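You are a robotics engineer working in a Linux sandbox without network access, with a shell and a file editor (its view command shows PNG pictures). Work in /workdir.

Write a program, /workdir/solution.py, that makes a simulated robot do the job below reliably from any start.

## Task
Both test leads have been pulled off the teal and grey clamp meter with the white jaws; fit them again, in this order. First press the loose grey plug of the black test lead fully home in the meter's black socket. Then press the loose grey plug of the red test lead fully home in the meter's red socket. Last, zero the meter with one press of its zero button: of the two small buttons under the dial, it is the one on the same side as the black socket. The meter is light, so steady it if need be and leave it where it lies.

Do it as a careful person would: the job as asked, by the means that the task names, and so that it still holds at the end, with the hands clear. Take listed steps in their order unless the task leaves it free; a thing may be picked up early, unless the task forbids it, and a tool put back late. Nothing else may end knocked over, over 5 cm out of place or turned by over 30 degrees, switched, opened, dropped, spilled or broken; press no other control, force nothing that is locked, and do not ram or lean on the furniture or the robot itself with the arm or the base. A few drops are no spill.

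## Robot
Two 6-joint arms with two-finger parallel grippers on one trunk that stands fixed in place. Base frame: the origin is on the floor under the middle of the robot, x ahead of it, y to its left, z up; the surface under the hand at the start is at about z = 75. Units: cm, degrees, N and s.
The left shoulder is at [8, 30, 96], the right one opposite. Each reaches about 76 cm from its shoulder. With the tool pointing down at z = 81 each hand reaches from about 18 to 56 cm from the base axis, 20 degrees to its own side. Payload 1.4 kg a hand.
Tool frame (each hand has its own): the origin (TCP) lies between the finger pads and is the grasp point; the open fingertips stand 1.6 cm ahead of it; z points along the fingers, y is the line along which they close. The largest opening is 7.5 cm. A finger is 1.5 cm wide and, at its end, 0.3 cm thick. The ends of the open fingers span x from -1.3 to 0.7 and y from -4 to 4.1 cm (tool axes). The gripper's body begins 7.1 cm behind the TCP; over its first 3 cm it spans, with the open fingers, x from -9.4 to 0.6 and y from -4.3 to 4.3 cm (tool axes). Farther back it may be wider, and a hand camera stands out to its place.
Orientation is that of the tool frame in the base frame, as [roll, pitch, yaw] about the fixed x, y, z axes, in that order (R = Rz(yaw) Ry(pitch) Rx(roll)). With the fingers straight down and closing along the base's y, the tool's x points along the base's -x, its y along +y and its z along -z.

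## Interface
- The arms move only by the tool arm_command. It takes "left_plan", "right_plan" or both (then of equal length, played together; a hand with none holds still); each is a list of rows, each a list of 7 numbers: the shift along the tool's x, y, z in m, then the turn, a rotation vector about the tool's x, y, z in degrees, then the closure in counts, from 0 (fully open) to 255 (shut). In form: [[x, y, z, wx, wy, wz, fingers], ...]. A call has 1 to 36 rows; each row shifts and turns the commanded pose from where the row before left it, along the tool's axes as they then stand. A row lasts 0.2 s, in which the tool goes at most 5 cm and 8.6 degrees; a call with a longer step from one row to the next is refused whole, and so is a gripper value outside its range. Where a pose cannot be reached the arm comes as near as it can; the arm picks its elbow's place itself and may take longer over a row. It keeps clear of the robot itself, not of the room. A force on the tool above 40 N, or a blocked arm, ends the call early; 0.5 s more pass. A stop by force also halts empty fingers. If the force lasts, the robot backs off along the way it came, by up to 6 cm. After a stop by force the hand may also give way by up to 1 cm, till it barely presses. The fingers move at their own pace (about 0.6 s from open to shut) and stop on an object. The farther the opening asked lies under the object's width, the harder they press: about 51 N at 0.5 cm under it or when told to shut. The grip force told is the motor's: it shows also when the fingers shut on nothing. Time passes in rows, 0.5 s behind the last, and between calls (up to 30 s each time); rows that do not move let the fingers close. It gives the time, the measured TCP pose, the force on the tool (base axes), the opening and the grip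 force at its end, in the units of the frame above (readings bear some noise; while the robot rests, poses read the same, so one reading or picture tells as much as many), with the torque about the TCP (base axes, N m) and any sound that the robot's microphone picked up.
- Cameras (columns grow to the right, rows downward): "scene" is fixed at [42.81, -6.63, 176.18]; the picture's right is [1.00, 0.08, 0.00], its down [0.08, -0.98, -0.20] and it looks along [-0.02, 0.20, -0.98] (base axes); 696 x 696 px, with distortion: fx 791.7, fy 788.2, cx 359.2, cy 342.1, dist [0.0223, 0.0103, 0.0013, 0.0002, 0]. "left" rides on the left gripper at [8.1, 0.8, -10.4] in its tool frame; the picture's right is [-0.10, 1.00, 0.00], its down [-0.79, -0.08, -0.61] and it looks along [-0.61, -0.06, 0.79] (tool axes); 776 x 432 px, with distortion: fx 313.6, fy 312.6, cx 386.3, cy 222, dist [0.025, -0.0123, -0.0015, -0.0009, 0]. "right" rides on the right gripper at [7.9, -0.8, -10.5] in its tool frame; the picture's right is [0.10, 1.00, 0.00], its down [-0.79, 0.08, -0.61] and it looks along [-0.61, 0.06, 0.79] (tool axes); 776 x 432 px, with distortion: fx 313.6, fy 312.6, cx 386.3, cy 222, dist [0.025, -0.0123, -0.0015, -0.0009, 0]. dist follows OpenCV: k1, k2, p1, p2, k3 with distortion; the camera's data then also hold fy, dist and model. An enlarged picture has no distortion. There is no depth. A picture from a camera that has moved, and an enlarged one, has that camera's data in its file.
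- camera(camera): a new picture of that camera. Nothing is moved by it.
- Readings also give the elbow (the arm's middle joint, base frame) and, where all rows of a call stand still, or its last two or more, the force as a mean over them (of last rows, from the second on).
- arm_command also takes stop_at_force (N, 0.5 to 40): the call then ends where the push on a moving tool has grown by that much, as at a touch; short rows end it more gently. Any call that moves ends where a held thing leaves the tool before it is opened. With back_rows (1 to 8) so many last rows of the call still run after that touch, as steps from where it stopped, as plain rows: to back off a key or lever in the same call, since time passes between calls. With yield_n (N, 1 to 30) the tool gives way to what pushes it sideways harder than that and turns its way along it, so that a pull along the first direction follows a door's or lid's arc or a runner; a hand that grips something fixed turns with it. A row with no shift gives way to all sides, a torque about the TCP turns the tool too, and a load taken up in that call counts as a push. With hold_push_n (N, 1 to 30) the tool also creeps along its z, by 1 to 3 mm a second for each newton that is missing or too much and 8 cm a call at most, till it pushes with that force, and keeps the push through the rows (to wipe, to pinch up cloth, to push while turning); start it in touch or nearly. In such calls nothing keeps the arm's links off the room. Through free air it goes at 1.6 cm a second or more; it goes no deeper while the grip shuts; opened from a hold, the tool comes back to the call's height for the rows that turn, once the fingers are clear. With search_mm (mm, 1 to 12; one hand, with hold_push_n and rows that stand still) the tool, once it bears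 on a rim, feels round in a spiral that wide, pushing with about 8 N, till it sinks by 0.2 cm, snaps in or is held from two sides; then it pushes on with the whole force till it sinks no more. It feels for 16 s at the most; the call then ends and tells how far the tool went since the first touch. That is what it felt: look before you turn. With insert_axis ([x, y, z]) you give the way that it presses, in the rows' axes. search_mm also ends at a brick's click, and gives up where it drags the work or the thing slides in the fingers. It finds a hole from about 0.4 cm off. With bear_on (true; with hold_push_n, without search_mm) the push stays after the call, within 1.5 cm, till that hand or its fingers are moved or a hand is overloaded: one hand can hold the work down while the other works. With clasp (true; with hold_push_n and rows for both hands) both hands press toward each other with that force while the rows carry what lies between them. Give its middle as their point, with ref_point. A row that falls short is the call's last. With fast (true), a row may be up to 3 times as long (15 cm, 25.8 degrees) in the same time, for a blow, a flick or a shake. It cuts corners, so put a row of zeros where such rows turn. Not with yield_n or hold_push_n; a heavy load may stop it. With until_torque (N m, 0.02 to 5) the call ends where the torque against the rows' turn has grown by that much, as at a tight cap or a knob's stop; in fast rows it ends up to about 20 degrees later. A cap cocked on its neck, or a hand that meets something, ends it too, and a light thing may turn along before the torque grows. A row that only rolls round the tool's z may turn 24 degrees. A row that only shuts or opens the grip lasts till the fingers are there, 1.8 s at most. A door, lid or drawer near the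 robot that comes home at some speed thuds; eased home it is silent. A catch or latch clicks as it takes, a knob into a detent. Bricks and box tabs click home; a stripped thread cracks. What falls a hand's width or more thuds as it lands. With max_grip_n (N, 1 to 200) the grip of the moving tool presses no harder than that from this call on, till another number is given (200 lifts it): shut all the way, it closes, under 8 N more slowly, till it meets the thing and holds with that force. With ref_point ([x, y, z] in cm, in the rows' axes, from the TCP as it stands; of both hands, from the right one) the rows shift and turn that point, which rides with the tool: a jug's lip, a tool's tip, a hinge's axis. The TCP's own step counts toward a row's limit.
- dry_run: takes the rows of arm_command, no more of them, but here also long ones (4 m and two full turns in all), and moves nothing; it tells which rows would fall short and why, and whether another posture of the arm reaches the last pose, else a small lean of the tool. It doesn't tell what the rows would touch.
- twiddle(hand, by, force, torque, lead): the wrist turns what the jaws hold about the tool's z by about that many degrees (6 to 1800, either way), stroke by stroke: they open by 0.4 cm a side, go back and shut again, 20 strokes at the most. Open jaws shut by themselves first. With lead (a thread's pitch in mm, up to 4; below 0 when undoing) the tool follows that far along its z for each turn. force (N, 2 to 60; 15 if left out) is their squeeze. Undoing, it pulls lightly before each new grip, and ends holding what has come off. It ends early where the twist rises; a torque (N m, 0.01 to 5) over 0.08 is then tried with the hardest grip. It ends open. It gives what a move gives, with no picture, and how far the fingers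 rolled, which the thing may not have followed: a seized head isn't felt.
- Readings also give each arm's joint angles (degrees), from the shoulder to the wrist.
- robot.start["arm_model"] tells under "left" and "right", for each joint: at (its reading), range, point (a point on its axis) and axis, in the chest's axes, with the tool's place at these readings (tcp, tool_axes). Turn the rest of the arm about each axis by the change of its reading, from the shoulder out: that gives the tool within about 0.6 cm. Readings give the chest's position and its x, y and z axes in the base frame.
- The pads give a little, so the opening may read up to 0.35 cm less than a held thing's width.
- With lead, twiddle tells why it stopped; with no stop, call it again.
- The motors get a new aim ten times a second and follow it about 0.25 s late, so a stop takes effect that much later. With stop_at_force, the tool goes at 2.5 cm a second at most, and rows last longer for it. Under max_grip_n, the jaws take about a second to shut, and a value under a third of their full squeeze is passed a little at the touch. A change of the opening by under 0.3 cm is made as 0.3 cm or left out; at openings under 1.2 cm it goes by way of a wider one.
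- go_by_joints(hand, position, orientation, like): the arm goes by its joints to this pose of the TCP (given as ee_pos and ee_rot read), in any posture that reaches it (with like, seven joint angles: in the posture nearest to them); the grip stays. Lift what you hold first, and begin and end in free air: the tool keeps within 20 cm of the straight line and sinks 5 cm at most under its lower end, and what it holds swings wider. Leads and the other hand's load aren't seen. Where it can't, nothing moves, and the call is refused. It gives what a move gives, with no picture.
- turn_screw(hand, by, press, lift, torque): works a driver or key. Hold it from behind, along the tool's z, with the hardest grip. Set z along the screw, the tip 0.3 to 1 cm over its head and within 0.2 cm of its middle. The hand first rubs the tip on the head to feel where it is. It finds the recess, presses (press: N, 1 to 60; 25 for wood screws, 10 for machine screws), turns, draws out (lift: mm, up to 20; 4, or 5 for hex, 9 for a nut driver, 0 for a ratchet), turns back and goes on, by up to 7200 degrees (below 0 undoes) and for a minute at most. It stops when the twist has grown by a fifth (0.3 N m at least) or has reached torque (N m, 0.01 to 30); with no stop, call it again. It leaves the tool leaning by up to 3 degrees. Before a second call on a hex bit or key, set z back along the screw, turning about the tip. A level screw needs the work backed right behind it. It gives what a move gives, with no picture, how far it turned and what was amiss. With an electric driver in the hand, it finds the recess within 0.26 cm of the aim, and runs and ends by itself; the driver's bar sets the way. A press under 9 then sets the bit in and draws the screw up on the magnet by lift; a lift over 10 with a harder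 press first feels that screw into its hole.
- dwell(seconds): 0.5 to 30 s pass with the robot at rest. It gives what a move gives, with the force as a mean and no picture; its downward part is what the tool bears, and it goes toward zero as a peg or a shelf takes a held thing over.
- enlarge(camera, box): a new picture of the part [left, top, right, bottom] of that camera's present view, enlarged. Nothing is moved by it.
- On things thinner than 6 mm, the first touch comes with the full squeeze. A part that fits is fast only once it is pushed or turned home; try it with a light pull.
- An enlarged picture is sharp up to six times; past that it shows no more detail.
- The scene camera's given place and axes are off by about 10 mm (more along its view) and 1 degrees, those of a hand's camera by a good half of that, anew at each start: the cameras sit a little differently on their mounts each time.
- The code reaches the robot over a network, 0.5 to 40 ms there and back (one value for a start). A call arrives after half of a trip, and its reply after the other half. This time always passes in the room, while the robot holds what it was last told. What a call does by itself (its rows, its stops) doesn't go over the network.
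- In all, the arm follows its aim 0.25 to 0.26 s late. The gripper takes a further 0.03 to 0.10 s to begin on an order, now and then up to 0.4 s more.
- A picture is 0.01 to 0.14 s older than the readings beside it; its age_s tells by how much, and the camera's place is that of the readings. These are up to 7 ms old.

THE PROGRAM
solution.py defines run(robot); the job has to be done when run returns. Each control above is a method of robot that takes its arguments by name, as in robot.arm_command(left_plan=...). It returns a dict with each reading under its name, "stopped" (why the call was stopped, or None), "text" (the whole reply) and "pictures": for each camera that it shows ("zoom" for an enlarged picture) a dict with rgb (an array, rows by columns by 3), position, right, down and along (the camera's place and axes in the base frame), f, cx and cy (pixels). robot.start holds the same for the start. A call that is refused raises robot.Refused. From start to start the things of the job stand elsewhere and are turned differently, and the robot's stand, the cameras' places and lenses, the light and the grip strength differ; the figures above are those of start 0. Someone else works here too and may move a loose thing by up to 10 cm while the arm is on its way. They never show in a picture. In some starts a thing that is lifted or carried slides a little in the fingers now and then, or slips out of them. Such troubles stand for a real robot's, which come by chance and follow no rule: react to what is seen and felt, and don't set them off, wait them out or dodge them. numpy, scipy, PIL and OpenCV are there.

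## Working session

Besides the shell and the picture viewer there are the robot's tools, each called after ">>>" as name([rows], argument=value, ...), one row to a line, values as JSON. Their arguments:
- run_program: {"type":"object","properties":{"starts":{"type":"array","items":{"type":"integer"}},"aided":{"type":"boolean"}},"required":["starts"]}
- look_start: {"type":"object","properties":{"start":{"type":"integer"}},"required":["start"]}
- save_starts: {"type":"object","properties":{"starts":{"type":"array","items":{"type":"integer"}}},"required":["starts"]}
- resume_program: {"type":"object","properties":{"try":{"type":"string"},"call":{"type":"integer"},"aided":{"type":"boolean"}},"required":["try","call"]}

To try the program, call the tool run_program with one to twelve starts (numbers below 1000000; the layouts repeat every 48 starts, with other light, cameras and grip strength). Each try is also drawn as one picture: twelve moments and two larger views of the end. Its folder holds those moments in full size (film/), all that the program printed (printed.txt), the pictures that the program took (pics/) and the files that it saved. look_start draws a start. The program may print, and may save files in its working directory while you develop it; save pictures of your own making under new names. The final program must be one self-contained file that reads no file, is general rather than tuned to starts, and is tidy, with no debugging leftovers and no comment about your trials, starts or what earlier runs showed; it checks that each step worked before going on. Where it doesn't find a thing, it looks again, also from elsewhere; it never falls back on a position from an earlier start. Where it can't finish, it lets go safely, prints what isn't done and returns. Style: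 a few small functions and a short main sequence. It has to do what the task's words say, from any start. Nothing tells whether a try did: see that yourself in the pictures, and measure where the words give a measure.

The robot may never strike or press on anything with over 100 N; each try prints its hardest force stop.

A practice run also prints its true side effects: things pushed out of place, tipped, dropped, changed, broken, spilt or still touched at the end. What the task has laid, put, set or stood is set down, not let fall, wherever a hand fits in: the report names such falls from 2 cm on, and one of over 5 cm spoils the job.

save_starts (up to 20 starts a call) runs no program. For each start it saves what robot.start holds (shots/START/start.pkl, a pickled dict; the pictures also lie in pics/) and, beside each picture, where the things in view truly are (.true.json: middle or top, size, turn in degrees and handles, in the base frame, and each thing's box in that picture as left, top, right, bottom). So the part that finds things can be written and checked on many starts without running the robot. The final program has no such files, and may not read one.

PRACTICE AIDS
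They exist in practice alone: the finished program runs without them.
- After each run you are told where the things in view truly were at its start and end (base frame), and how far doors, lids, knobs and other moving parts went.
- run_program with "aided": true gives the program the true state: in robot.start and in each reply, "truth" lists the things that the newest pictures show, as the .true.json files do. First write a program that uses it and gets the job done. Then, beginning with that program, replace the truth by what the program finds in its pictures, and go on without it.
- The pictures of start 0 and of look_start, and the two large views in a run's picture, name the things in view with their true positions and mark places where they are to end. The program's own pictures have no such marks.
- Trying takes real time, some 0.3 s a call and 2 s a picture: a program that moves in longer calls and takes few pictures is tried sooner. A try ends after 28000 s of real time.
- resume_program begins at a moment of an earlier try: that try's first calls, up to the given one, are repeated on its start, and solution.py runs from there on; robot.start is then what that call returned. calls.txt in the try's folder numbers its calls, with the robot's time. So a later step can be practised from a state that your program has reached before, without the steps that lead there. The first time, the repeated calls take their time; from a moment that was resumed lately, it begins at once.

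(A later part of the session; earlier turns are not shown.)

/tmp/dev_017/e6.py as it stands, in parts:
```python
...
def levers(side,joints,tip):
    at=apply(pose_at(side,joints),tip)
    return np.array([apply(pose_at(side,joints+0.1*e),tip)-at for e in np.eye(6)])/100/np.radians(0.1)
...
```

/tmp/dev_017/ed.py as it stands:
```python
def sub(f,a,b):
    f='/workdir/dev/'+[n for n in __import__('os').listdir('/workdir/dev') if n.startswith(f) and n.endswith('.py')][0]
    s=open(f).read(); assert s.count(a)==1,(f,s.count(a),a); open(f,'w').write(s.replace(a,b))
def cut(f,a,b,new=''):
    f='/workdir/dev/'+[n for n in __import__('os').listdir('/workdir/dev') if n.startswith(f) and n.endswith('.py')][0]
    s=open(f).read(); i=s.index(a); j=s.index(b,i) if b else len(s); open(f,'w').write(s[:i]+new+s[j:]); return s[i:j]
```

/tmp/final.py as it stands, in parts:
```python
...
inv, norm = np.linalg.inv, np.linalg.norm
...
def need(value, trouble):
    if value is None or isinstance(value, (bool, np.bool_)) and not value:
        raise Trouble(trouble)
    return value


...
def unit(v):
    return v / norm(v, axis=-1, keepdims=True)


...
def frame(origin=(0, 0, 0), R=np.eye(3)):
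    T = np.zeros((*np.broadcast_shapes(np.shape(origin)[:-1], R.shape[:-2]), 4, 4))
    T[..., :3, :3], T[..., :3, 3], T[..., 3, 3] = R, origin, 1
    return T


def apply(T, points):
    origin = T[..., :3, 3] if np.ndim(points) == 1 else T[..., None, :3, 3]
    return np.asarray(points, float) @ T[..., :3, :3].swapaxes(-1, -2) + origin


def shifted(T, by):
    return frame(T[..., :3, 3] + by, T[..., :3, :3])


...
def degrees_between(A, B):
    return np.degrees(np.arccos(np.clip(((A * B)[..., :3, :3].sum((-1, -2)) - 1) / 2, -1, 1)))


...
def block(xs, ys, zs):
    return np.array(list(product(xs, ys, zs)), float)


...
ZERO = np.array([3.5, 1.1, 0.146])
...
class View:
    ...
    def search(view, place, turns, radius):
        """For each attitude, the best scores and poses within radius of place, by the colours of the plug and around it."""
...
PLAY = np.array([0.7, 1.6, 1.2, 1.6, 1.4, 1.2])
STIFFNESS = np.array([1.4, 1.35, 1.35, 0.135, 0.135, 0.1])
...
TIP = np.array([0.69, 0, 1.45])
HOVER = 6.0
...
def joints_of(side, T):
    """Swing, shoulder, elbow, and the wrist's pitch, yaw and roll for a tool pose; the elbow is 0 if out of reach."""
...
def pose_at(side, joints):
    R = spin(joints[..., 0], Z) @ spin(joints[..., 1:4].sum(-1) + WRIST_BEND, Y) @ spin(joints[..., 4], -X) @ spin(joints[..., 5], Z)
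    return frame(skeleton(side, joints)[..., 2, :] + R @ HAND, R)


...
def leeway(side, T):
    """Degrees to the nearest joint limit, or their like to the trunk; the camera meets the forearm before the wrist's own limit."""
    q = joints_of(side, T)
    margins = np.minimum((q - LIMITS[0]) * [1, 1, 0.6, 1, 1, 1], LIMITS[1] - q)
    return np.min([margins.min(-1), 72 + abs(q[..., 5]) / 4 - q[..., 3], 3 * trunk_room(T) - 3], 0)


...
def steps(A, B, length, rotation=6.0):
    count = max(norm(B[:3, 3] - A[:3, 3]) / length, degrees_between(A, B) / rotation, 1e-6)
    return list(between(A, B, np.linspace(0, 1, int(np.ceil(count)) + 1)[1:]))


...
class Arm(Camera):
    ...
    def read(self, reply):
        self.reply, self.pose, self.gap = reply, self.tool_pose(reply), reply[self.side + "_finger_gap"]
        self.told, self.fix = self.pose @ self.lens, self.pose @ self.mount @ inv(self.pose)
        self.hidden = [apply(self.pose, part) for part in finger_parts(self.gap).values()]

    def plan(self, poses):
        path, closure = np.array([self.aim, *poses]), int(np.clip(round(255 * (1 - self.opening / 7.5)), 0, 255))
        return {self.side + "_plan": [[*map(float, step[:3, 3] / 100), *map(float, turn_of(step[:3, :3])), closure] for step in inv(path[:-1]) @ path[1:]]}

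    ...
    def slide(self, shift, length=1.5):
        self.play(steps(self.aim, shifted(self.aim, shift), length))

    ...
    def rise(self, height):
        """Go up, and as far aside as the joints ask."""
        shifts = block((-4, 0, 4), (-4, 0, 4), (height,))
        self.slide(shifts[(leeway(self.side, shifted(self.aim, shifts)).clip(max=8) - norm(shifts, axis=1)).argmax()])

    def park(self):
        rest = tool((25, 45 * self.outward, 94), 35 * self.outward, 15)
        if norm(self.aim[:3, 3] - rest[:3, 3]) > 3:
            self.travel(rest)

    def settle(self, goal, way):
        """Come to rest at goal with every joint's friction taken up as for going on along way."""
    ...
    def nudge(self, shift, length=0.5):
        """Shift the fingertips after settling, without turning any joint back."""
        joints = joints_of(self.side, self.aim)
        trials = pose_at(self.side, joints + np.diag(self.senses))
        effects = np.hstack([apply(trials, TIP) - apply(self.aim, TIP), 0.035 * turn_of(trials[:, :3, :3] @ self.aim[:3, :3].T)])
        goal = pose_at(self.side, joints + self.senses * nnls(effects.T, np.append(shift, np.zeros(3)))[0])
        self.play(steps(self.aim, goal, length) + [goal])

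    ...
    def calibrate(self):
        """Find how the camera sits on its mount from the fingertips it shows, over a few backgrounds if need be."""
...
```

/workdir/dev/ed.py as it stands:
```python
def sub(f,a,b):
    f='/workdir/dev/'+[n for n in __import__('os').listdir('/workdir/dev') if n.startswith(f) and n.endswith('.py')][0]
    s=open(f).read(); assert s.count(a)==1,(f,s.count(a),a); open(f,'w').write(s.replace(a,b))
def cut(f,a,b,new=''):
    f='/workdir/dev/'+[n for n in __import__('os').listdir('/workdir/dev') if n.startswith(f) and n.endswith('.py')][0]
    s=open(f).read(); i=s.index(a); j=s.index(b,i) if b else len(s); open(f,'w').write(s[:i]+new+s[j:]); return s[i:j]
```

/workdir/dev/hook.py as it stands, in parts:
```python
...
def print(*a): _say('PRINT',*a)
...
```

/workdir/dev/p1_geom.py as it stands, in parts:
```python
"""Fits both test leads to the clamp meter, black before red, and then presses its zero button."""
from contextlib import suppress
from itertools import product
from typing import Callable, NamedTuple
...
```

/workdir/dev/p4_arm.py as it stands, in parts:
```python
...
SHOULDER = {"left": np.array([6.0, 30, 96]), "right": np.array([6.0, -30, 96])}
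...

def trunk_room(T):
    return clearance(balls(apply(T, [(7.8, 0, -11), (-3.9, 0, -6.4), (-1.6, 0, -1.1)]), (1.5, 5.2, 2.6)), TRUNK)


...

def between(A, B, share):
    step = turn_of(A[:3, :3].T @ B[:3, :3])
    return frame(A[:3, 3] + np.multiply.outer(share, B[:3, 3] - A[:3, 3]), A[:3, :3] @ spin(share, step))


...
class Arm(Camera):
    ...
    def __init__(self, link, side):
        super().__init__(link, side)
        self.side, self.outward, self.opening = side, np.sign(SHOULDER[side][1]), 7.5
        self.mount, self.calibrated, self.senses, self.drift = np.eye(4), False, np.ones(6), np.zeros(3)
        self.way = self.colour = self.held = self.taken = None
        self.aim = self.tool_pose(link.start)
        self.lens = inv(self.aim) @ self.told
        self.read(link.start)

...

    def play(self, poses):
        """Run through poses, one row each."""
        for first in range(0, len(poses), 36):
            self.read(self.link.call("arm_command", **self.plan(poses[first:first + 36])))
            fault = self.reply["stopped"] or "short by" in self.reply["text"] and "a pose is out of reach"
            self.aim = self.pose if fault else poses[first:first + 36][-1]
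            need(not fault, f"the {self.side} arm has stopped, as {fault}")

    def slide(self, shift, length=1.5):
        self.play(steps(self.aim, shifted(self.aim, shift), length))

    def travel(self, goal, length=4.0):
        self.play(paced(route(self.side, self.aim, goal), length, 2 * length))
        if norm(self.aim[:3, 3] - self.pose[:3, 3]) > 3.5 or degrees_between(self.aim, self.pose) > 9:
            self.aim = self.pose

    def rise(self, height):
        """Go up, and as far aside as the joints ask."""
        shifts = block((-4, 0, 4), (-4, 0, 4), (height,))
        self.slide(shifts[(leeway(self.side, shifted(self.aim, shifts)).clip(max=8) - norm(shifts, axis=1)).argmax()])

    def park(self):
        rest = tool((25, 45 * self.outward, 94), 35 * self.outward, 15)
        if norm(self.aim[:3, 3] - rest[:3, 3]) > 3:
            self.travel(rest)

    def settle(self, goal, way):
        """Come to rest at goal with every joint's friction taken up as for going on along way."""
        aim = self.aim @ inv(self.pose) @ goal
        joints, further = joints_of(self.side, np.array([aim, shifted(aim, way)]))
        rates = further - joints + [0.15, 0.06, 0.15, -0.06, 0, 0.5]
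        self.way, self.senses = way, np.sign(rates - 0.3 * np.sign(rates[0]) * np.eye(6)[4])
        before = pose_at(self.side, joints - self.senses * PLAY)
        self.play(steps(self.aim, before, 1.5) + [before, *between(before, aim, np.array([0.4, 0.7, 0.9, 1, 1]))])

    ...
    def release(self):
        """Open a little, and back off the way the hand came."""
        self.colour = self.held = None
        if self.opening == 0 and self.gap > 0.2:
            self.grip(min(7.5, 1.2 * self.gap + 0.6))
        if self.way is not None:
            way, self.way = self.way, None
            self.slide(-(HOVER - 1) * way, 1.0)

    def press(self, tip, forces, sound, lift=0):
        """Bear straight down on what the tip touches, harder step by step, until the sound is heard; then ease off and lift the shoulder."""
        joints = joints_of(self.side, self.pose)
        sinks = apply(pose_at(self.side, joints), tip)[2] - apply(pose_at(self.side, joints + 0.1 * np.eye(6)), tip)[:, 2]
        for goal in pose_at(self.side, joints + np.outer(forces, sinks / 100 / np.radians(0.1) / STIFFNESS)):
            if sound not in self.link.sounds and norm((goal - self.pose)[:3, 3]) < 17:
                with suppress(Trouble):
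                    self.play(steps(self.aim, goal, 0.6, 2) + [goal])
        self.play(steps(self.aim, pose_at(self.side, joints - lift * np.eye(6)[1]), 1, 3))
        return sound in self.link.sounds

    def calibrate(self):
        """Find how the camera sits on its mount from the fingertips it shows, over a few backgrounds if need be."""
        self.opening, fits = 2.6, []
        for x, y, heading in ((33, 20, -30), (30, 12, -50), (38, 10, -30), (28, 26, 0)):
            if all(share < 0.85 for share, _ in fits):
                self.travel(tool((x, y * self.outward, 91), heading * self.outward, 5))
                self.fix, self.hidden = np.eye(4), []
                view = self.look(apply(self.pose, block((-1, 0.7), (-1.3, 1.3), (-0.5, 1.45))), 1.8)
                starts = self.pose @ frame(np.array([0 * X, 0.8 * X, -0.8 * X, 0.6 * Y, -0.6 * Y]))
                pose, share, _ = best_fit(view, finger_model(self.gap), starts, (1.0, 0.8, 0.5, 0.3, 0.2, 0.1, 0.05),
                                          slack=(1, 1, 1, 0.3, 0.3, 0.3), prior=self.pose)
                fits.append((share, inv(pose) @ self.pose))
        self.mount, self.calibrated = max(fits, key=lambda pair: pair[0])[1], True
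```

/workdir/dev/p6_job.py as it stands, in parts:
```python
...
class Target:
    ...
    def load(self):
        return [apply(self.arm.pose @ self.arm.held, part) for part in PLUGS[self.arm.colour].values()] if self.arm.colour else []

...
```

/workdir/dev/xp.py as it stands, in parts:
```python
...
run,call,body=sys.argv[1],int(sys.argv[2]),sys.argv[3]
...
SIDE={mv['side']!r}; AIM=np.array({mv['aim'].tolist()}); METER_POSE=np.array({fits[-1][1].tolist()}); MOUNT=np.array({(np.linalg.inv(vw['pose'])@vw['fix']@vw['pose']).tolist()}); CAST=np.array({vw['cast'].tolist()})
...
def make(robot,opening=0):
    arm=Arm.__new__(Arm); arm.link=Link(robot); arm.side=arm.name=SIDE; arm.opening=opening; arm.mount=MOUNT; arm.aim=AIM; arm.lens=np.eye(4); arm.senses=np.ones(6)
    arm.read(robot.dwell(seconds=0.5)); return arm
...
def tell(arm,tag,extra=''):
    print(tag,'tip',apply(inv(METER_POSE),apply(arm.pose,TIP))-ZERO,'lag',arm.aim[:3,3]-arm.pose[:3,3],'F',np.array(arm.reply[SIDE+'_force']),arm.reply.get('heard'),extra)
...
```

```bash
cd /workdir; rm -rf /tmp/dev_018; cp -r dev /tmp/dev_018; cat > /tmp/e1.py <<'EOF'
exec(open('/workdir/dev/ed.py').read())
sub('p4_','''def trunk_room(T):''','''def levers(side, T, point):
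    """How a point of the tool moves for a degree of each joint."""
    joints = joints_of(side, T)
    return 10 * (apply(pose_at(side, joints + 0.1 * np.eye(6)), point) - apply(pose_at(side, joints), point))


def trunk_room(T):''')
sub('p4_','''def between(A, B, share):''','''def roomy_shift(side, T, shift):
    """This shift of the tool, with as much of a shift aside as the joints ask."""
    asides = block((-1, -0.5, 0, 0.5, 1), (-1, -0.5, 0, 0.5, 1), (0,)) * 0.7 * norm(shift)
    return shift + asides[(leeway(side, shifted(T, shift + asides)).clip(max=8) - norm(asides, axis=1)).argmax()]


def hover(side, T, height=HOVER):
    """Above a tool pose, and back from it as it leans, so that the camera has the place in sight."""
    return shifted(T, roomy_shift(side, T, height * Z - HOVER * T[:3, 2] * [1, 1, 0]))


def between(A, B, share):''')
sub('p4_','''        self.way = self.colour = self.held = self.taken = None''','''        self.way = self.colour = self.held = self.taken = self.awaited = None''')
cut('p4_','    def play(self, poses):','    def slide(','''    def play(self, poses):
        """Run through poses, one row each."""
        need(not self.awaited or self.awaited not in self.link.sounds, "the awaited sound has come")
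        for first in range(0, len(poses), 36):
            self.read(self.link.call("arm_command", **self.plan(poses[first:first + 36])))
            stopped, short = self.reply["stopped"], "short by" in self.reply["text"]
            self.aim = self.pose if stopped or short else poses[first:first + 36][-1]
            need(not stopped, f"the {self.side} arm has {stopped}")
            need(not short or norm((poses[-1] - self.pose)[:3, 3]) < 4 and degrees_between(poses[-1], self.pose) < 12, "a pose is out of reach")

    def until(self, sound, action):
        """Do something, but move no more once the sound is heard; tells whether it was."""
        self.awaited, self.link.sounds = sound, self.link.sounds.replace(sound, "")
        try:
            action()
        except Trouble:
            if sound not in self.link.sounds:
                raise
        finally:
            self.awaited = None
        return sound in self.link.sounds

''')
cut('p4_','    def rise(self, height):','    def park(','''    def rise(self, shift):
        self.slide(roomy_shift(self.side, self.aim, shift))

''')
sub('p4_','''        self.play(steps(self.aim, before, 1.5) + [before, *between(before, aim, np.array([0.4, 0.7, 0.9, 1, 1]))])''',
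'''        above = shifted(before, min(0, (self.aim - before)[:3, 3] @ way + 1) * way)
        self.play(steps(self.aim, above, 1.5) + steps(above, before, 1.5) + [before, *between(before, aim, np.array([0.4, 0.7, 0.9, 1, 1]))])''')
cut('p4_','''        if self.way is not None:
            way, self.way''','    def calibrate(','''        if self.way is not None:
            way, self.way, start = self.way, None, self.pose
            self.slide(-(HOVER - 1) * way, 1.0)
            for _ in range(2):
                gone = (start - self.pose)[:3, 3] @ way
                if gone < HOVER - 1:
                    self.rise((gone - HOVER) * way)

    def press(self, point, force):
        """Bear straight down with a point of the tool, winding each joint up by as much as it gives under that force; then ease off."""
        aim, joints = joints_of(self.side, np.array([self.aim, self.pose]))
        wound = joints - force * levers(self.side, self.pose, point)[:, 2] / np.radians(100) / STIFFNESS
        self.play(list(pose_at(self.side, np.vstack([np.linspace(aim, wound, 20)[1:], [wound] * 3, np.linspace(wound, joints, 12)[1:]]))))

    def tap(self):
        """Lower the fingertips in small steps by the shoulder alone, with the other joints braced so that the tips do not skid."""
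        sinks = -levers(self.side, self.pose, TIP)[:, 2]
        braced = joints_of(self.side, self.aim) + PLAY * np.sign(sinks) * (sinks * self.senses < -0.05)
        for depth in np.arange(0.2, 3.1, 0.2):
            self.play([pose_at(self.side, braced + depth / sinks[1] * np.eye(6)[1])] * 2)

    def flinch(self):
        """Lift the fingertips by the shoulder alone."""
        self.play(steps(self.aim, pose_at(self.side, joints_of(self.side, self.pose) - 3 * np.eye(6)[1]), 1, 3))

''')
sub('p1_','from contextlib import suppress\n','')
EOF
python3 /tmp/e1.py
cat > /tmp/b3.py <<'EOF'
def run(robot):
    arm=make(robot); arm.awaited=None; tell(arm,'start')
    R=arm.pose[:3,:3]
    play=arm.play
    def logged(p): play(p); tell(arm,'   ')
    for dx,dy in ((0,0),(0.15,0),(-0.15,0),(0.25,0.2)):
        arm.play=play
        goal=frame(apply(METER_POSE,ZERO+[dx,dy,0]),R)@frame(-TIP); way=unit(levers(SIDE,goal,TIP)[1])
        g=shifted(goal,-0.8*way); arm.settle(shifted(g,-1*way),way)
        for k in range(5):
            miss=apply(g,TIP)-apply(arm.pose,TIP)
            if miss@way<0.4 and norm(np.cross(miss,way))<0.12: break
            arm.nudge(miss-min(miss@way,0)*way)
        tell(arm,f'ready {dx} {dy}',way)
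        arm.play=logged
        print(arm.until('click',arm.tap)); arm.flinch(); arm.play=play; arm.slide(2*Z); tell(arm,'up')
EOF
python3 dev/xp.py 018_start9 216 /tmp/b3.py
```

```text
(no output)
```

>>> resume_program(try="018_start9", call=216)

```text
start 9: the program ran to its end; ended at 343 s after 52 calls; force stops 0; side effects: none; picture: runs/021_start9/film.png
truly, at the start (base frame, cm): black meter plug middle [49.1, -2.0, 76.3], turned 113.0 degrees; clamp meter middle [71.3, -4.8, 76.5], turned -77.0 degrees; red meter plug middle [37.8, -8.7, 75.7], turned -126.0 degrees; meter zero button middle [64.8, -5.2, 78.1], slid to -0.0 (shut 0.0, open 0.1); circuit board middle [48.6, -31.6, 78.6], turned 177.0 degrees; board holder middle [48.6, -31.6, 77.9], turned 177.0 degrees; needle post seven middle [43.1, -40.4, 78.7], turned to 0.0 degrees (shut 0.0, open 25.0); needle post six middle [44.5, -40.5, 78.7], turned to 0.0 degrees (shut 0.0, open 25.0); probe station middle [47.8, -35.5, 76.4], turned 176.0 degrees; red test probe middle [43.1, -23.0, 75.6], turned -87.0 degrees; needle post five middle [45.9, -40.5, 78.7], turned to 0.0 degrees (shut 0.0, open 25.0); probe needle four middle [47.2, -40.4, 78.9], slid to 0.0 (shut 0.0, open 1.2); needle point three middle [49.6, -38.0, 78.8], turned to 0.2 degrees (shut 0.0, open -6.0); needle post four middle [47.4, -40.7, 78.7], turned to 0.0 degrees (shut 0.0, open 25.0); black test probe middle [46.0, -21.7, 75.6], turned -85.0 degrees; needle point two middle [50.9, -38.2, 78.8], turned to 0.2 degrees (shut 0.0, open -6.0)
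truly, at the end (base frame, cm): black meter plug middle [60.6, -5.8, 79.7], turned 154.0 degrees; clamp meter middle [71.9, -4.7, 76.5], turned -78.0 degrees; red meter plug middle [60.8, -8.7, 79.0], turned -128.0 degrees; meter zero button middle [65.4, -5.0, 78.1], slid to -0.0 (shut 0.0, open 0.1); meter hold button middle [65.8, -7.2, 78.1], slid to -0.0 (shut 0.0, open 0.1); meter dial middle [68.5, -5.5, 78.5], turned to 35.0 degrees (shut 0.0, open 105.0); clamp jaw trigger middle [74.2, -1.0, 76.5], turned to -0.0 degrees (shut 0.0, open 18.0); small usb plug middle [67.1, -17.7, 76.0], turned -73.0 degrees; usb stick middle [68.9, 5.9, 75.4], turned -110.0 degrees; cartridge fuse middle [64.5, 10.0, 75.3], turned -11.0 degrees; ribbon cable middle [56.4, -20.4, 76.6], turned to -0.0 degrees (shut 0.0, open 80.0); debug programmer middle [68.5, -22.2, 76.3], turned -73.0 degrees; ribbon cable middle [57.2, -22.6, 77.0], turned to 0.2 degrees (shut 0.0, open 80.0); ribbon cable plug middle [69.1, -24.1, 77.9], turned -73.0 degrees; ribbon cable middle [59.7, -24.2, 77.2], turned to -0.1 degrees (shut 0.0, open 80.0); rechargeable battery middle [75.0, 9.5, 76.0], turned 90.0 degrees
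truly, parts that move: meter zero button slides from 0 (shut) to 1 (open) mm: -0 at the start, -0 to 1 on the way, -0 at the end; needle post seven turns from 0 (shut) to 25 (open) degrees: 0 at the start, 0 to 0 on the way, 0 at the end; needle post six turns from 0 (shut) to 25 (open) degrees: 0 at the start, 0 to 0 on the way, 0 at the end; needle post five turns from 0 (shut) to 25 (open) degrees: 0 at the start, 0 to 0 on the way, 0 at the end; probe needle four slides from 0 (shut) to 12 (open) mm: 0 at the start, 0 to 0 on the way, 0 at the end; needle point three turns from 0 (shut) to -6 (open) degrees: 0.2 at the start, 0.2 to 0.2 on the way, 0.2 at the end; needle post four turns from 0 (shut) to 25 (open) degrees: 0 at the start, 0 to 0 on the way, 0 at the end; needle point two turns from 0 (shut) to -6 (open) degrees: 0.2 at the start, 0.2 to 0.2 on the way, 0.2 at the end
[ 0.7 -0.1  2.2] None 
    tip [-0.73 -0.04  0.03] lag [ 0.37  0.44 -0.46] F [5.4 0.4 0.8] None 
    tip [-0.71 -0.05 -0.02] lag [ 0.29  0.42 -0.6 ] F [-1.  -0.1  2. ] None 
    tip [-0.64 -0.06  0.  ] lag [ 0.17  0.41 -0.82] F [-3.1 -0.8  2.6] None 
    tip [-0.62  0.21  0.  ] lag [ 0.16  0.15 -1.01] F [4.7 0.9 2.6] None 
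    tip [-0.62  0.23 -0.01] lag [ 0.1   0.11 -1.2 ] F [0.4 0.3 2.6] None 
    tip [-0.63  0.23 -0.02] lag [ 0.06  0.1  -1.38] F [-2.1 -1.   3.4] None 
    tip [-0.62  0.22 -0.03] lag [-0.01  0.09 -1.57] F [-1.7 -0.5  3.9] None 
    tip [-0.62  0.32 -0.05] lag [-0.05 -0.02 -1.75] F [-4.8 -1.7  3.9] None 
    tip [-0.64  0.33 -0.06] lag [-0.09 -0.04 -1.93] F [-0.4 -1.1  4.1] None 
    tip [-0.63  0.28 -0.06] lag [-0.17 -0.01 -2.13] F [-2.4 -0.4  4.8] None 
    tip [-0.61  0.34 -0.07] lag [-0.24 -0.09 -2.32] F [-7.7 -1.1  4.7] None 
    tip [-0.56  0.46 -0.11] lag [-0.32 -0.23 -2.47] F [-8.8 -3.5  6.8] click 
True
    tip [-0.83  0.31  1.37] lag [0.94 0.43 1.69] F [ 8.   1.5 -1.6] None 
up tip [-1.13  0.35  2.88] lag [1.17 0.47 2.16] F [ 2.6  1.6 -2.9] None 
ready 0.25 0.2 tip [0.2  0.29 0.04] lag [1.82 0.42 1.06] F [-2.7 -0.8  0.9] None [-0.27 -0.07 -0.96]
    tip [ 0.19  0.37 -0.1 ] lag [ 0.84  0.07 -1.08] F [-4.7 -0.7  4.3] None 
    tip [ 0.2   0.37 -0.09] lag [ 0.77  0.04 -1.29] F [ 0.5 -0.1  4.4] None 
    tip [ 0.21  0.5  -0.1 ] lag [ 0.73 -0.09 -1.48] F [-2.6 -0.8  3.8] None 
    tip [ 0.21  0.52 -0.11] lag [ 0.69 -0.13 -1.67] F [-3.  -1.7  4. ] None 
    tip [ 0.21  0.52 -0.12] lag [ 0.63 -0.15 -1.87] F [-3.1 -0.6  4.3] None 
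    tip [ 0.22  0.51 -0.13] lag [ 0.56 -0.15 -2.06] F [-2.8 -2.   4.8] None 
    tip [ 0.27  0.58 -0.14] lag [ 0.47 -0.25 -2.25] F [-1.  -1.2  6.1] None 
    tip [ 0.3   0.58 -0.14] lag [ 0.38 -0.27 -2.45] F [-8.  -2.3  4.6] None 
    tip [ 0.27  0.63 -0.14] lag [ 0.35 -0.32 -2.65] F [-2.4 -1.9  6.2] None 
    tip [ 0.27  0.63 -0.15] lag [ 0.29 -0.34 -2.84] F [-1.7 -1.6  6.7] None 
    tip [ 0.29  0.6  -0.16] lag [ 0.2  -0.34 -3.02] F [-4.  -1.6  7.7] None 
    tip [ 0.37  0.67 -0.19] lag [ 0.08 -0.44 -3.18] F [-8.2 -2.   7.2] None 
    tip [ 0.36  0.69 -0.19] lag [ 0.04 -0.47 -3.38] F [-3.8 -1.1  8. ] None 
    tip [ 0.36  0.7  -0.19] lag [-0.03 -0.5  -3.58] F [-3.3 -1.3  7.5] None 
    tip [ 0.39  0.7  -0.21] lag [-0.12 -0.52 -3.76] F [-11.   -3.3   8.2] None 
False
    tip [0.05 0.47 1.32] lag [1.   0.52 1.68] F [ 5.3  1.3 -2.3] None 
up tip [-0.19  0.45  3.1 ] lag [1.14 0.6  1.89] F [ 6.4  1.5 -2.6] None
```

```bash
cd /workdir; cut -c1-150 runs/021_start9/printed.txt
```

```text
start tip [-0.    0.01  1.12] lag [ 0.53  0.44 -0.3 ] F [ 0.1 -0.9  1.8] None 
ready 0 0 tip [0.15 0.   0.33] lag [0.83 0.51 1.1 ] F [-3.  -0.7 -0.1] click, click, click [-0.28 -0.07 -0.96]
    tip [-0.12  0.16  0.15] lag [ 0.09  0.14 -0.95] F [-4.6 -1.5  1.7] click 
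True
    tip [-0.58  0.09  1.43] lag [1.12 0.38 1.89] F [ 2.6  0.  -2.3] click 
up tip [-0.52  0.1   3.28] lag [0.99 0.37 2.05] F [ 0.4 -0.1 -1.6] None 
ready 0.15 0 tip [0.38 0.04 0.47] lag [1.   0.53 1.53] F [ 1.9  0.  -0.6] None [-0.28 -0.07 -0.96]
    tip [0.1  0.12 0.17] lag [ 0.29  0.24 -0.44] F [5.  1.3 0.7] click 
True
    tip [-0.11  0.03  1.45] lag [0.87 0.35 1.91] F [ 5.8  1.4 -1.7] None 
up tip [-0.27  0.01  3.01] lag [0.95 0.42 2.35] F [-4.8 -1.7 -1.6] None 
ready -0.15 0 tip [ 0.01 -0.02  0.95] lag [0.76 0.57 1.28] F [ 7.5  2.2 -0.3] None [-0.28 -0.07 -0.96]
    tip [-0.73 -0.19  0.03] lag [ 0.44  0.61 -0.06] F [-2.3  0.6  0.4] None 
    tip [-0.75 -0.08  0.  ] lag [ 0.43  0.49 -0.23] F [ 0.7 -0.1  2.2] None 
    tip [-0.73 -0.04  0.03] lag [ 0.37  0.44 -0.46] F [5.4 0.4 0.8] None 
    tip [-0.71 -0.05 -0.02] lag [ 0.29  0.42 -0.6 ] F [-1.  -0.1  2. ] None 
    tip [-0.64 -0.06  0.  ] lag [ 0.17  0.41 -0.82] F [-3.1 -0.8  2.6] None 
    tip [-0.62  0.21  0.  ] lag [ 0.16  0.15 -1.01] F [4.7 0.9 2.6] None 
    tip [-0.62  0.23 -0.01] lag [ 0.1   0.11 -1.2 ] F [0.4 0.3 2.6] None 
    tip [-0.63  0.23 -0.02] lag [ 0.06  0.1  -1.38] F [-2.1 -1.   3.4] None 
    tip [-0.62  0.22 -0.03] lag [-0.01  0.09 -1.57] F [-1.7 -0.5  3.9] None 
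    tip [-0.62  0.32 -0.05] lag [-0.05 -0.02 -1.75] F [-4.8 -1.7  3.9] None 
    tip [-0.64  0.33 -0.06] lag [-0.09 -0.04 -1.93] F [-0.4 -1.1  4.1] None 
    tip [-0.63  0.28 -0.06] lag [-0.17 -0.01 -2.13] F [-2.4 -0.4  4.8] None 
    tip [-0.61  0.34 -0.07] lag [-0.24 -0.09 -2.32] F [-7.7 -1.1  4.7] None 
    tip [-0.56  0.46 -0.11] lag [-0.32 -0.23 -2.47] F [-8.8 -3.5  6.8] click 
True
    tip [-0.83  0.31  1.37] lag [0.94 0.43 1.69] F [ 8.   1.5 -1.6] None 
up tip [-1.13  0.35  2.88] lag [1.17 0.47 2.16] F [ 2.6  1.6 -2.9] None 
ready 0.25 0.2 tip [0.2  0.29 0.04] lag [1.82 0.42 1.06] F [-2.7 -0.8  0.9] None [-0.27 -0.07 -0.96]
    tip [ 0.19  0.37 -0.1 ] lag [ 0.84  0.07 -1.08] F [-4.7 -0.7  4.3] None 
    tip [ 0.2   0.37 -0.09] lag [ 0.77  0.04 -1.29] F [ 0.5 -0.1  4.4] None 
    tip [ 0.21  0.5  -0.1 ] lag [ 0.73 -0.09 -1.48] F [-2.6 -0.8  3.8] None 
    tip [ 0.21  0.52 -0.11] lag [ 0.69 -0.13 -1.67] F [-3.  -1.7  4. ] None 
    tip [ 0.21  0.52 -0.12] lag [ 0.63 -0.15 -1.87] F [-3.1 -0.6  4.3] None 
    tip [ 0.22  0.51 -0.13] lag [ 0.56 -0.15 -2.06] F [-2.8 -2.   4.8] None 
    tip [ 0.27  0.58 -0.14] lag [ 0.47 -0.25 -2.25] F [-1.  -1.2  6.1] None 
    tip [ 0.3   0.58 -0.14] lag [ 0.38 -0.27 -2.45] F [-8.  -2.3  4.6] None 
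    tip [ 0.27  0.63 -0.14] lag [ 0.35 -0.32 -2.65] F [-2.4 -1.9  6.2] None 
    tip [ 0.27  0.63 -0.15] lag [ 0.29 -0.34 -2.84] F [-1.7 -1.6  6.7] None 
    tip [ 0.29  0.6  -0.16] lag [ 0.2  -0.34 -3.02] F [-4.  -1.6  7.7] None 
    tip [ 0.37  0.67 -0.19] lag [ 0.08 -0.44 -3.18] F [-8.2 -2.   7.2] None 
    tip [ 0.36  0.69 -0.19] lag [ 0.04 -0.47 -3.38] F [-3.8 -1.1  8. ] None 
    tip [ 0.36  0.7  -0.19] lag [-0.03 -0.5  -3.58] F [-3.3 -1.3  7.5] None 
    tip [ 0.39  0.7  -0.21] lag [-0.12 -0.52 -3.76] F [-11.   -3.3   8.2] None 
False
    tip [0.05 0.47 1.32] lag [1.   0.52 1.68] F [ 5.3  1.3 -2.3] None 
up tip [-0.19  0.45  3.1 ] lag [1.14 0.6  1.89] F [ 6.4  1.5 -2.6] None 
```

```bash
cd /workdir; cat > /tmp/fr.py <<'EOF'
import sys,re,glob,pickle,numpy as np
src=''.join(open(f'/workdir/dev/{n}').read() for n in ('p1_geom.py','p2_shapes.py','p3_vision.py','p4_arm.py'))
exec(src); np.set_printoptions(precision=2,suppress=True,linewidth=200)
for run in ['018_start9','018_start11','018_start0','018_start1','018_start4','018_start14']:
    L=pickle.load(open(f'runs/{run}/log.pkl','rb'))
    for side in SHOULDER:
        mv=[l for l in L if l['tag']=='move' and l['side']==side]
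        D=[];G=[]
        for a,b in zip(mv,mv[1:]):
            if max(norm((m['aim']-m['pose'])[:3,3]) for m in (a,b))>3.2: continue
            D.append(joints_of(side,b['pose'])-joints_of(side,a['pose'])); G.append(joints_of(side,b['aim'])-joints_of(side,b['pose']))
        D=np.array(D);G=np.array(G)
        if len(D)<10: continue
        s=f'{run[4:]} {side[0]}'
        for j in range(6):
            p=G[(D[:,j]>0.5),j]; m=G[(D[:,j]<-0.5),j]
            s+=f' | {np.median(p):.1f}±{p.std():.1f} {np.median(m):.1f}±{m.std():.1f}'
        print(s)
EOF
python3 /tmp/fr.py 2>&1 | grep -v Warn
```

```text
start9 r | 0.2±0.1 -0.2±0.5 | 0.9±1.2 -0.9±1.0 | -0.1±1.4 -0.3±1.2 | -1.5±1.7 -1.0±1.4 | -0.3±0.7 -0.6±1.0 | 0.4±0.4 0.5±0.4
start11 l | 0.3±0.6 -0.2±0.2 | 0.3±0.3 -0.8±0.9 | 0.6±1.5 0.5±0.6 | -2.0±1.6 -2.1±1.2 | 0.2±1.0 -0.1±0.9 | 0.4±0.1 -0.2±0.2
start11 r | 0.5±0.3 -0.3±0.6 | -0.5±1.3 -1.0±0.7 | 1.7±1.3 0.7±1.8 | -0.0±1.1 -0.9±1.1 | 0.3±0.6 -0.1±0.4 | 0.5±0.5 0.1±0.6
start0 l | 0.2±0.4 -0.2±0.2 | 0.6±0.3 -0.9±0.9 | 0.2±0.8 -0.2±0.6 | -0.5±0.7 -0.3±0.3 | 0.1±0.4 -0.2±0.7 | 0.2±0.2 -0.1±0.4
start0 r | 0.0±0.1 -0.3±0.3 | 0.7±0.2 -0.8±0.5 | 0.2±0.2 -0.7±0.6 | 0.7±0.4 -0.3±0.2 | -0.2±0.2 -0.3±0.1 | 0.3±0.1 0.2±0.3
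start1 l | 0.3±0.2 -0.3±0.2 | 0.5±0.5 -0.6±0.5 | 0.3±0.4 -0.3±0.6 | 0.4±0.5 -0.3±0.3 | 0.0±0.3 -0.4±0.3 | 0.5±0.1 -0.3±0.3
start4 l | 0.4±0.2 -0.2±0.0 | 0.4±0.1 -0.4±0.3 | 0.3±0.2 -0.3±0.6 | 0.4±0.6 -0.2±0.4 | 0.0±0.3 -0.2±0.1 | 0.3±0.1 -0.2±0.3
start4 r | 0.3±0.2 -0.1±0.3 | 0.5±0.2 -0.6±0.3 | 0.4±0.5 -0.4±0.5 | 0.2±0.3 -0.1±0.5 | -0.1±0.3 -0.2±0.2 | 0.2±0.3 -0.0±0.2
start14 r | 0.1±0.1 -0.2±0.2 | 0.4±0.4 -0.7±0.2 | 0.5±0.3 0.0±0.7 | -0.1±0.5 -0.5±0.4 | 0.3±0.2 -0.5±0.3 | 0.3±0.2 -0.3±0.3
```

```bash
cd /workdir; awk '/BEGIN zero/{f=1} f' runs/018_start10/log.txt | grep -E 'nudge|settle|move |HEARD|PRINT|PRESS' | cut -c1-150 | head -40; cat > /tmp/st.py <<'EOF'
import re,glob,numpy as np
out=[]
for f in sorted(glob.glob('/workdir/runs/01[78]_start*/log.txt')):
    prev=None; kind=None; lag0=None
    for l in open(f):
        if ' settle' in l: kind='s'
        elif ' nudge' in l: kind='n'
        elif ' move ' in l:
            lag=np.array(re.search(r'lag \[(.*?)\]',l).group(1).split(),float)
            if kind=='s': lag0=lag
            if kind=='n' and lag0 is not None: out.append((lag0[2]-lag[2],-lag[2],f.split('/')[-2],l.split()[0]))
            kind=None
out.sort(reverse=True); print(len(out)); print(*[f'{a:.1f} {b:.1f} {c} {d}' for a,b,c,d in out[:40]],sep=' | ')
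EOF
python3 /tmp/st.py
```

```text
253 446.6   move r 20 [59.19  3.64 86.82] h16 t44 r1 lag [ 0.06 -0.23 -0.46] F [-2.2 -2.8  1.3] gap 0.0 lee16
255 454.2   move r 4 [59.27  3.66 92.86] h16 t44 r1 lag [-0.02 -0.25 -0.5 ] F [-10.7  -7.1  -2.4] gap 0.0 lee7
265 454.2 PRINT Starting this step again: the meter is not where it was.
266 491.7   move r 20 [ 25.16 -44.88  93.73] h-35 t14 r-0 lag [-0.16 -0.12  0.27] F [0.8 0.5 0.2] gap 0.0 lee15
268 498.2   move r 20 [59.32  2.62 86.67] h66 t50 r2 lag [ 0.22 -0.12 -0.36] F [-8.8 -4.7  0.4] gap 0.0 lee15
270 505.4   move r 4 [59.56  2.65 92.75] h66 t50 r1 lag [-0.02 -0.15 -0.44] F [-5.7 -3.  -1.6] gap 0.0 lee7
280 505.4 PRINT Starting this step again: the meter is not where it was.
281 541.7   move r 20 [ 25.39 -44.89  93.71] h-34 t14 r0 lag [-0.39 -0.11  0.29] F [ 3.5 -2.1  1.8] gap 0.0 lee15
283 547.6 PRINT Starting this step again: the left arm has stopped, as a pose is out of reach.
284 551.3   move l 16 [24.62 44.98 94.58] h35 t13 r3 lag [ 0.38  0.02 -0.58] F [3.1 1.1 1.6] gap 0.0 lee15
286 558.0   move r 20 [58.98  3.53 86.65] h6 t48 r1 lag [ 0.13 -0.06 -0.34] F [-3.4 -2.9  1.7] gap 0.0 lee20
288 565.9   move r 10 [57.72  2.5  86.89] h66 t40 r-3 lag [ 0.21 -0.49 -0.47] F [2.9 2.5 0.6] gap 0.0 lee11
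290 565.9  settle [ 1.04 -0.7  -3.17] 1.1
291 572.0   move r 8 [59.02  1.65 83.94] h66 t41 r-3 lag [-0.07 -0.4  -0.68] F [ 0.6 -0.1  1.3] gap 0.0 lee13
293 572.0  settle [-0.67  0.48 -0.33] 0.9
294 578.1   move r 8 [58.13  1.93 83.06] h66 t39 r-3 lag [ 0.16 -0.18 -0.13] F [-0.8 -0.2  0.7] gap 0.0 lee14
296 578.1  nudge [ 0.35  0.2  -1.98]
297 582.5   move r 6 [58.28  2.13 82.01] h66 t39 r-3 lag [ 0.35 -0.19 -1.08] F [-2.  -2.3  2.3] gap 0.0 lee14
299 582.5  nudge [ 0.19  0.05 -0.98]
300 586.3   move r 4 [58.62  2.43 82.  ] h66 t40 r-3 lag [ 0.2  -0.44 -2.06] F [-1.9 -1.8  5.4] gap 0.0 lee14
302 586.3  nudge [ 0.13 -0.   -1.  ]
303 592.4   move r 4 [59.2   2.87 81.92] h66 t42 r-4 lag [-0.25 -0.87 -2.98] F [-2.3 -2.4  6.3] gap 0.0 lee14
305 592.4  nudge [ 0.07  0.   -0.98]
306 598.0   move r 3 [59.73  3.25 81.85] h66 t43 r-5 lag [-0.71 -1.25 -3.9 ] F [-6.  -3.7  7.2] gap 0.0 lee14
308 598.0  nudge [ 0.04 -0.05 -0.96]
309 604.1   move r 3 [60.1   3.51 81.82] h66 t44 r-5 lag [-1.04 -1.55 -4.83] F [-3.6 -1.2  8.9] gap 0.0 lee14
311 604.1  nudge [ 0.01 -0.01 -0.99]
312 608.0   move r 3 [60.52  3.84 81.73] h66 t45 r-6 lag [-1.45 -1.89 -5.74] F [-8.1 -5.3  9.4] gap 0.0 lee14
314 608.0  nudge [-0.01  0.01 -0.95]
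315 614.4   move r 3 [61.04  4.15 81.58] h66 t46 r-7 lag [-1.98 -2.19 -6.55] F [-4.3 -2.9 11.3] gap 0.0 lee15
317 614.4  settle [-0.14  0.08  0.06] 8.5
318 618.4 PRINT Starting this step again: the right arm has stopped, as a pose is out of reach.
319 619.3 PRINT While letting go, the right arm has stopped, as a pose is out of reach.
320 624.0   move r 21 [ 24.45 -44.86  97.27] h-35 t14 r-5 lag [ 0.55 -0.14 -3.27] F [ 4.6 -2.4  2. ] gap 0.0 lee15
322 630.6   move l 18 [61.68  5.47 85.13] h7 t41 r1 lag [ 0.54 -0.59  1.61] F [0.  0.5 0.9] gap 0.0 lee14
323 630.6  settle [-1.15 -2.63 -2.15] 2.4
324 635.5   move l 9 [60.44  2.56 83.31] h6 t44 r1 lag [ 0.67 -0.33  1.24] F [ 0.6 -0.2  2.2] gap 0.0 lee18
325 635.5  nudge [ 0.12  0.51 -2.95]
326 638.0   move l 8 [60.35  3.2  80.42] h6 t44 r1 lag [ 0.81 -0.42  1.16] F [ 0.3 -1.   1.5] gap 0.0 lee21
328 638.0  nudge [ 0.32 -0.14 -0.11]
504
6.4 6.5 018_start10 315 | 5.6 5.7 018_start10 312 | 4.7 4.8 018_start10 309 | 3.8 3.9 018_start10 306 | 3.2 3.8 018_start17 52 | 2.9 3.0 018_start10 303 | 1.9 2.1 018_start10 300 | 1.9 2.5 018_start17 51 | 1.7 2.1 017_start2 122 | 1.5 2.1 017_start7 127 | 1.5 0.8 018_start10 124 | 1.4 2.3 018_start16 71 | 1.2 1.8 018_start5 86 | 1.2 1.3 018_start0 107 | 1.1 1.0 017_start2 137 | 1.1 1.7 018_start11 244 | 1.0 2.9 017_start0 213 | 1.0 0.8 018_start9 188 | 1.0 0.6 018_start10 153 | 1.0 1.1 017_start0 334 | 1.0 0.8 017_start3 185 | 1.0 0.6 018_start10 98 | 1.0 1.4 017_start2 121 | 1.0 0.8 018_start15 170 | 1.0 0.3 018_start10 120 | 1.0 0.8 018_start15 155 | 1.0 1.1 018_start10 297 | 1.0 0.3 018_start10 116 | 0.9 1.2 017_start13 65 | 0.9 0.8 017_start6 47 | 0.9 1.3 018_start15 198 | 0.9 1.5 018_start10 54 | 0.9 2.2 018_start5 179 | 0.9 1.9 018_start16 70 | 0.9 0.9 017_start0 321 | 0.9 0.7 018_start10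 241 | 0.9 0.8 018_start9 99 | 0.9 1.2 018_start18 55 | 0.8 1.4 018_start15 47 | 0.8 0.8 018_start9 105
```

```bash
cd /workdir; cat dev/dbg.py dev/show.py; sed -n '/TAKEN/,/CARRY/p' runs/018_start17/log.txt | cut -c1-170 | head -30; python3 dev/show.py 018_start17 29 33 35 44
```

```text
import pickle,json,time,sys,glob
for n in ('p1_geom','p2_shapes','p3_vision','p4_arm','p5_plan','sheet'): exec(open(f'/workdir/dev/{n}.py').read())
np.set_printoptions(precision=2, suppress=True, linewidth=170)
def load(p):
    j=json.load(open(p+'.json')); j={k:(np.array(v) if isinstance(v,list) else v) for k,v in j.items()}; j['rgb']=cv2.imread(p+'.png')[...,::-1].copy(); return j
def undist(p):
    K=np.array([[p['f'],0,p['cx']],[0,p['fy'],p['cy']],[0,0,1]]); K2=K.copy(); K2[1,1]=p['f']
    q=dict(p); q['rgb']=cv2.undistort(p['rgb'],K,np.array(p['dist']),None,K2); return q
def pose_of(r,hand): return frame(r[hand+'_ee_pos'],Rotation.from_euler('xyz',r[hand+'_ee_rot'],degrees=True).as_matrix())
def draw(view,pose,model,im=None,reach=3):
    if im is None: im=np.ascontiguousarray(np.clip(view.rgb[...,::-1]*165,0,255).astype(np.uint8))
    f=match(view,pose,model,reach)
    if f is None: return im
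    P,N,E,W=f; uv=view.project(apply(pose,P)); m=abs(((uv-E)*N).sum(1))
    for p,w,e in zip(uv,W,m): cv2.circle(im,(int(p[0]*16),int(p[1]*16)),18,(0,255,0) if w>.5 and e<1.3 else (0,0,255),-1,cv2.LINE_AA,4)
    return im

def bundle(items,params,free,make,model_of,install,reaches=(5,4,3,2.5,2.5),dof=6,prior=None,sig=None):
    """items: [view,pose,key]; make(params,key)->parts; install(params) sets globals"""
    from scipy.sparse import lil_matrix
    p0=dict(params)
    for reach in reaches:
        install(params); D=[]
        for v,pose,key in items:
            TRACE.clear(); f=match(v,pose,model_of(key),reach); D.append((f,list(TRACE)))
        def res(x,raw=False):
            p=dict(params); p.update(zip(free,x[:len(free)])); out=[]; cache={}
            for i,((v,pose,key),(f,tr)) in enumerate(zip(items,D)):
                if key not in cache: cache[key]=make(p,key)
                parts=cache[key]; s=np.zeros(6); s[:dof]=x[len(free)+dof*i:len(free)+dof*i+dof]
                P=np.vstack([parts[n][a]*(1-w)+parts[n][b]*w for n,a,b,w in tr])
                m=((v.project(apply(pose@frame(s[:3],turn(s[3:]*10)),P))-f[2])*f[1]).sum(1)
                out.append(m[f[3]>.5] if raw else np.sqrt(f[3]*np.log1p((m/max(reach/4,.5))**2))*np.sign(m))
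            if not raw: out.append([(p[k]-p0[k])/(sig or {}).get(k,0.3) for k in free])
            return np.concatenate(out)
        x0=np.r_[[params[k] for k in free],np.zeros(dof*len(items))]
        r=least_squares(res,x0,method='lm',max_nfev=15*len(x0))
        x=r.x; e=res(x,True); params.update(zip(free,map(float,x[:len(free)])))
        for i,it in enumerate(items):
            s=np.zeros(6); s[:dof]=x[len(free)+dof*i:len(free)+dof*i+dof]; it[1]=it[1]@frame(s[:3],turn(s[3:]*10))
    install(params)
    sd=np.sqrt(np.diag(np.linalg.pinv(r.jac.T@r.jac)))[:len(free)]
    print('median miss',np.median(abs(e)),{k:(round(params[k],3),round(float(s),3)) for k,s in zip(free,sd)})
    return params
exec(open('/workdir/dev/dbg.py').read())
def getview(l):
    p=dict(l['pic']); p['rgb']=cv2.imdecode(p['rgb'],1)
    v=View(p,l['cast'],l['fix']); v.hidden=list(l['hidden']); v.riders=l.get('riders',[]); v.raw=p['rgb']
    return v
def logof(run): return pickle.load(open(glob.glob(f'/workdir/runs/{run}/log.pkl')[0],'rb'))
def views(run): return {l['n']:l for l in logof(run) if l['tag']=='view'}
def picture(l,marks=True):
    v=getview(l); im=np.ascontiguousarray(v.raw[...,::-1])
    if marks:
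        for kind,pose,*_ in l['fits']:
            draw(v,pose,meter_model if kind=='meter' else finger_model(l['gap']) if kind=='finger' else plug_model(kind,True),im)
        for h in v.hidden: cv2.polylines(im,[np.round(h).astype(np.int32)],True,(255,200,0),1)
    return im
if __name__=='__main__' and len(sys.argv)>1:
    raw='-r' in sys.argv; args=[a for a in sys.argv[1:] if a!='-r']; ims=[]; labs=[]
    for a in args:
        if not a.isdigit(): run=a; V=views(a); continue
        n=min(V,key=lambda k:abs(k-int(a))); ims.append(picture(V[n],not raw)); labs.append(f'{run} {n}')
    c=2 if len(ims)<=4 else 3
    sheet(ims,c,776 if c==2 else 600,'a',labs)
 31  48.5 TAKEN 1.0
 32  49.7   move r 3 [29.55 -8.36 80.11] h3 t-8 r0 lag [0.51 0.04 0.52] F [-1.5  1.2 -2.5] gap 0.97 lee18
 33  49.7  fit right black [29.17 -8.41 77.72] z[0.15 0.02 0.99] h3 0.27 21 moved [ 0.05 -0.05  0.  ] 1
 33  49.7  fit right black [28.75 -8.56 78.64] z[0.15 0.01 0.99] h8 0.26 21 moved [-0.42 -0.15  0.91] 4
 34  54.0   move r 4 [31.31 -8.13 84.36] h3 t-8 r0 lag [ 0.42 -0.09  0.75] F [ 0.1  0.2 -2.3] gap 0.97 lee21
 35  54.0  fit right black [30.89 -8.19 82.02] z[0.13 0.01 0.99] h4 0.28 23 moved [ 0.02 -0.05  0.05] 1
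 35  54.0  fit right black [30.55 -8.26 82.87] z[0.09 0.   1.  ] h7 0.28 21 moved [-0.34 -0.07  0.85] 4
 36  63.2   move r 25 [49.22 -5.8  85.13] h138 t2 r1 lag [ 0.18  0.04 -0.05] F [-9.5 -6.6 -1.8] gap 0.97 lee9
 37  63.2  fit right meter [49.41 -7.09 78.5 ] z[ 0.06 -0.02  1.  ] h-21 1.00 330 moved [ 0.48 -0.43  0.06] 3
 38  63.2  fit right black [49.21 -5.67 82.8 ] z[ 0.04 -0.01  1.  ] h138 0.23 21 moved [0.   0.17 0.1 ] 0
 38  63.2  fit right black [49.42 -5.84 83.25] z[ 0.05 -0.01  1.  ] h139 0.32 25 moved [ 0.21 -0.17  0.45] 2
 38  63.2 CARRY yaw 162 h138 t2 r1
```

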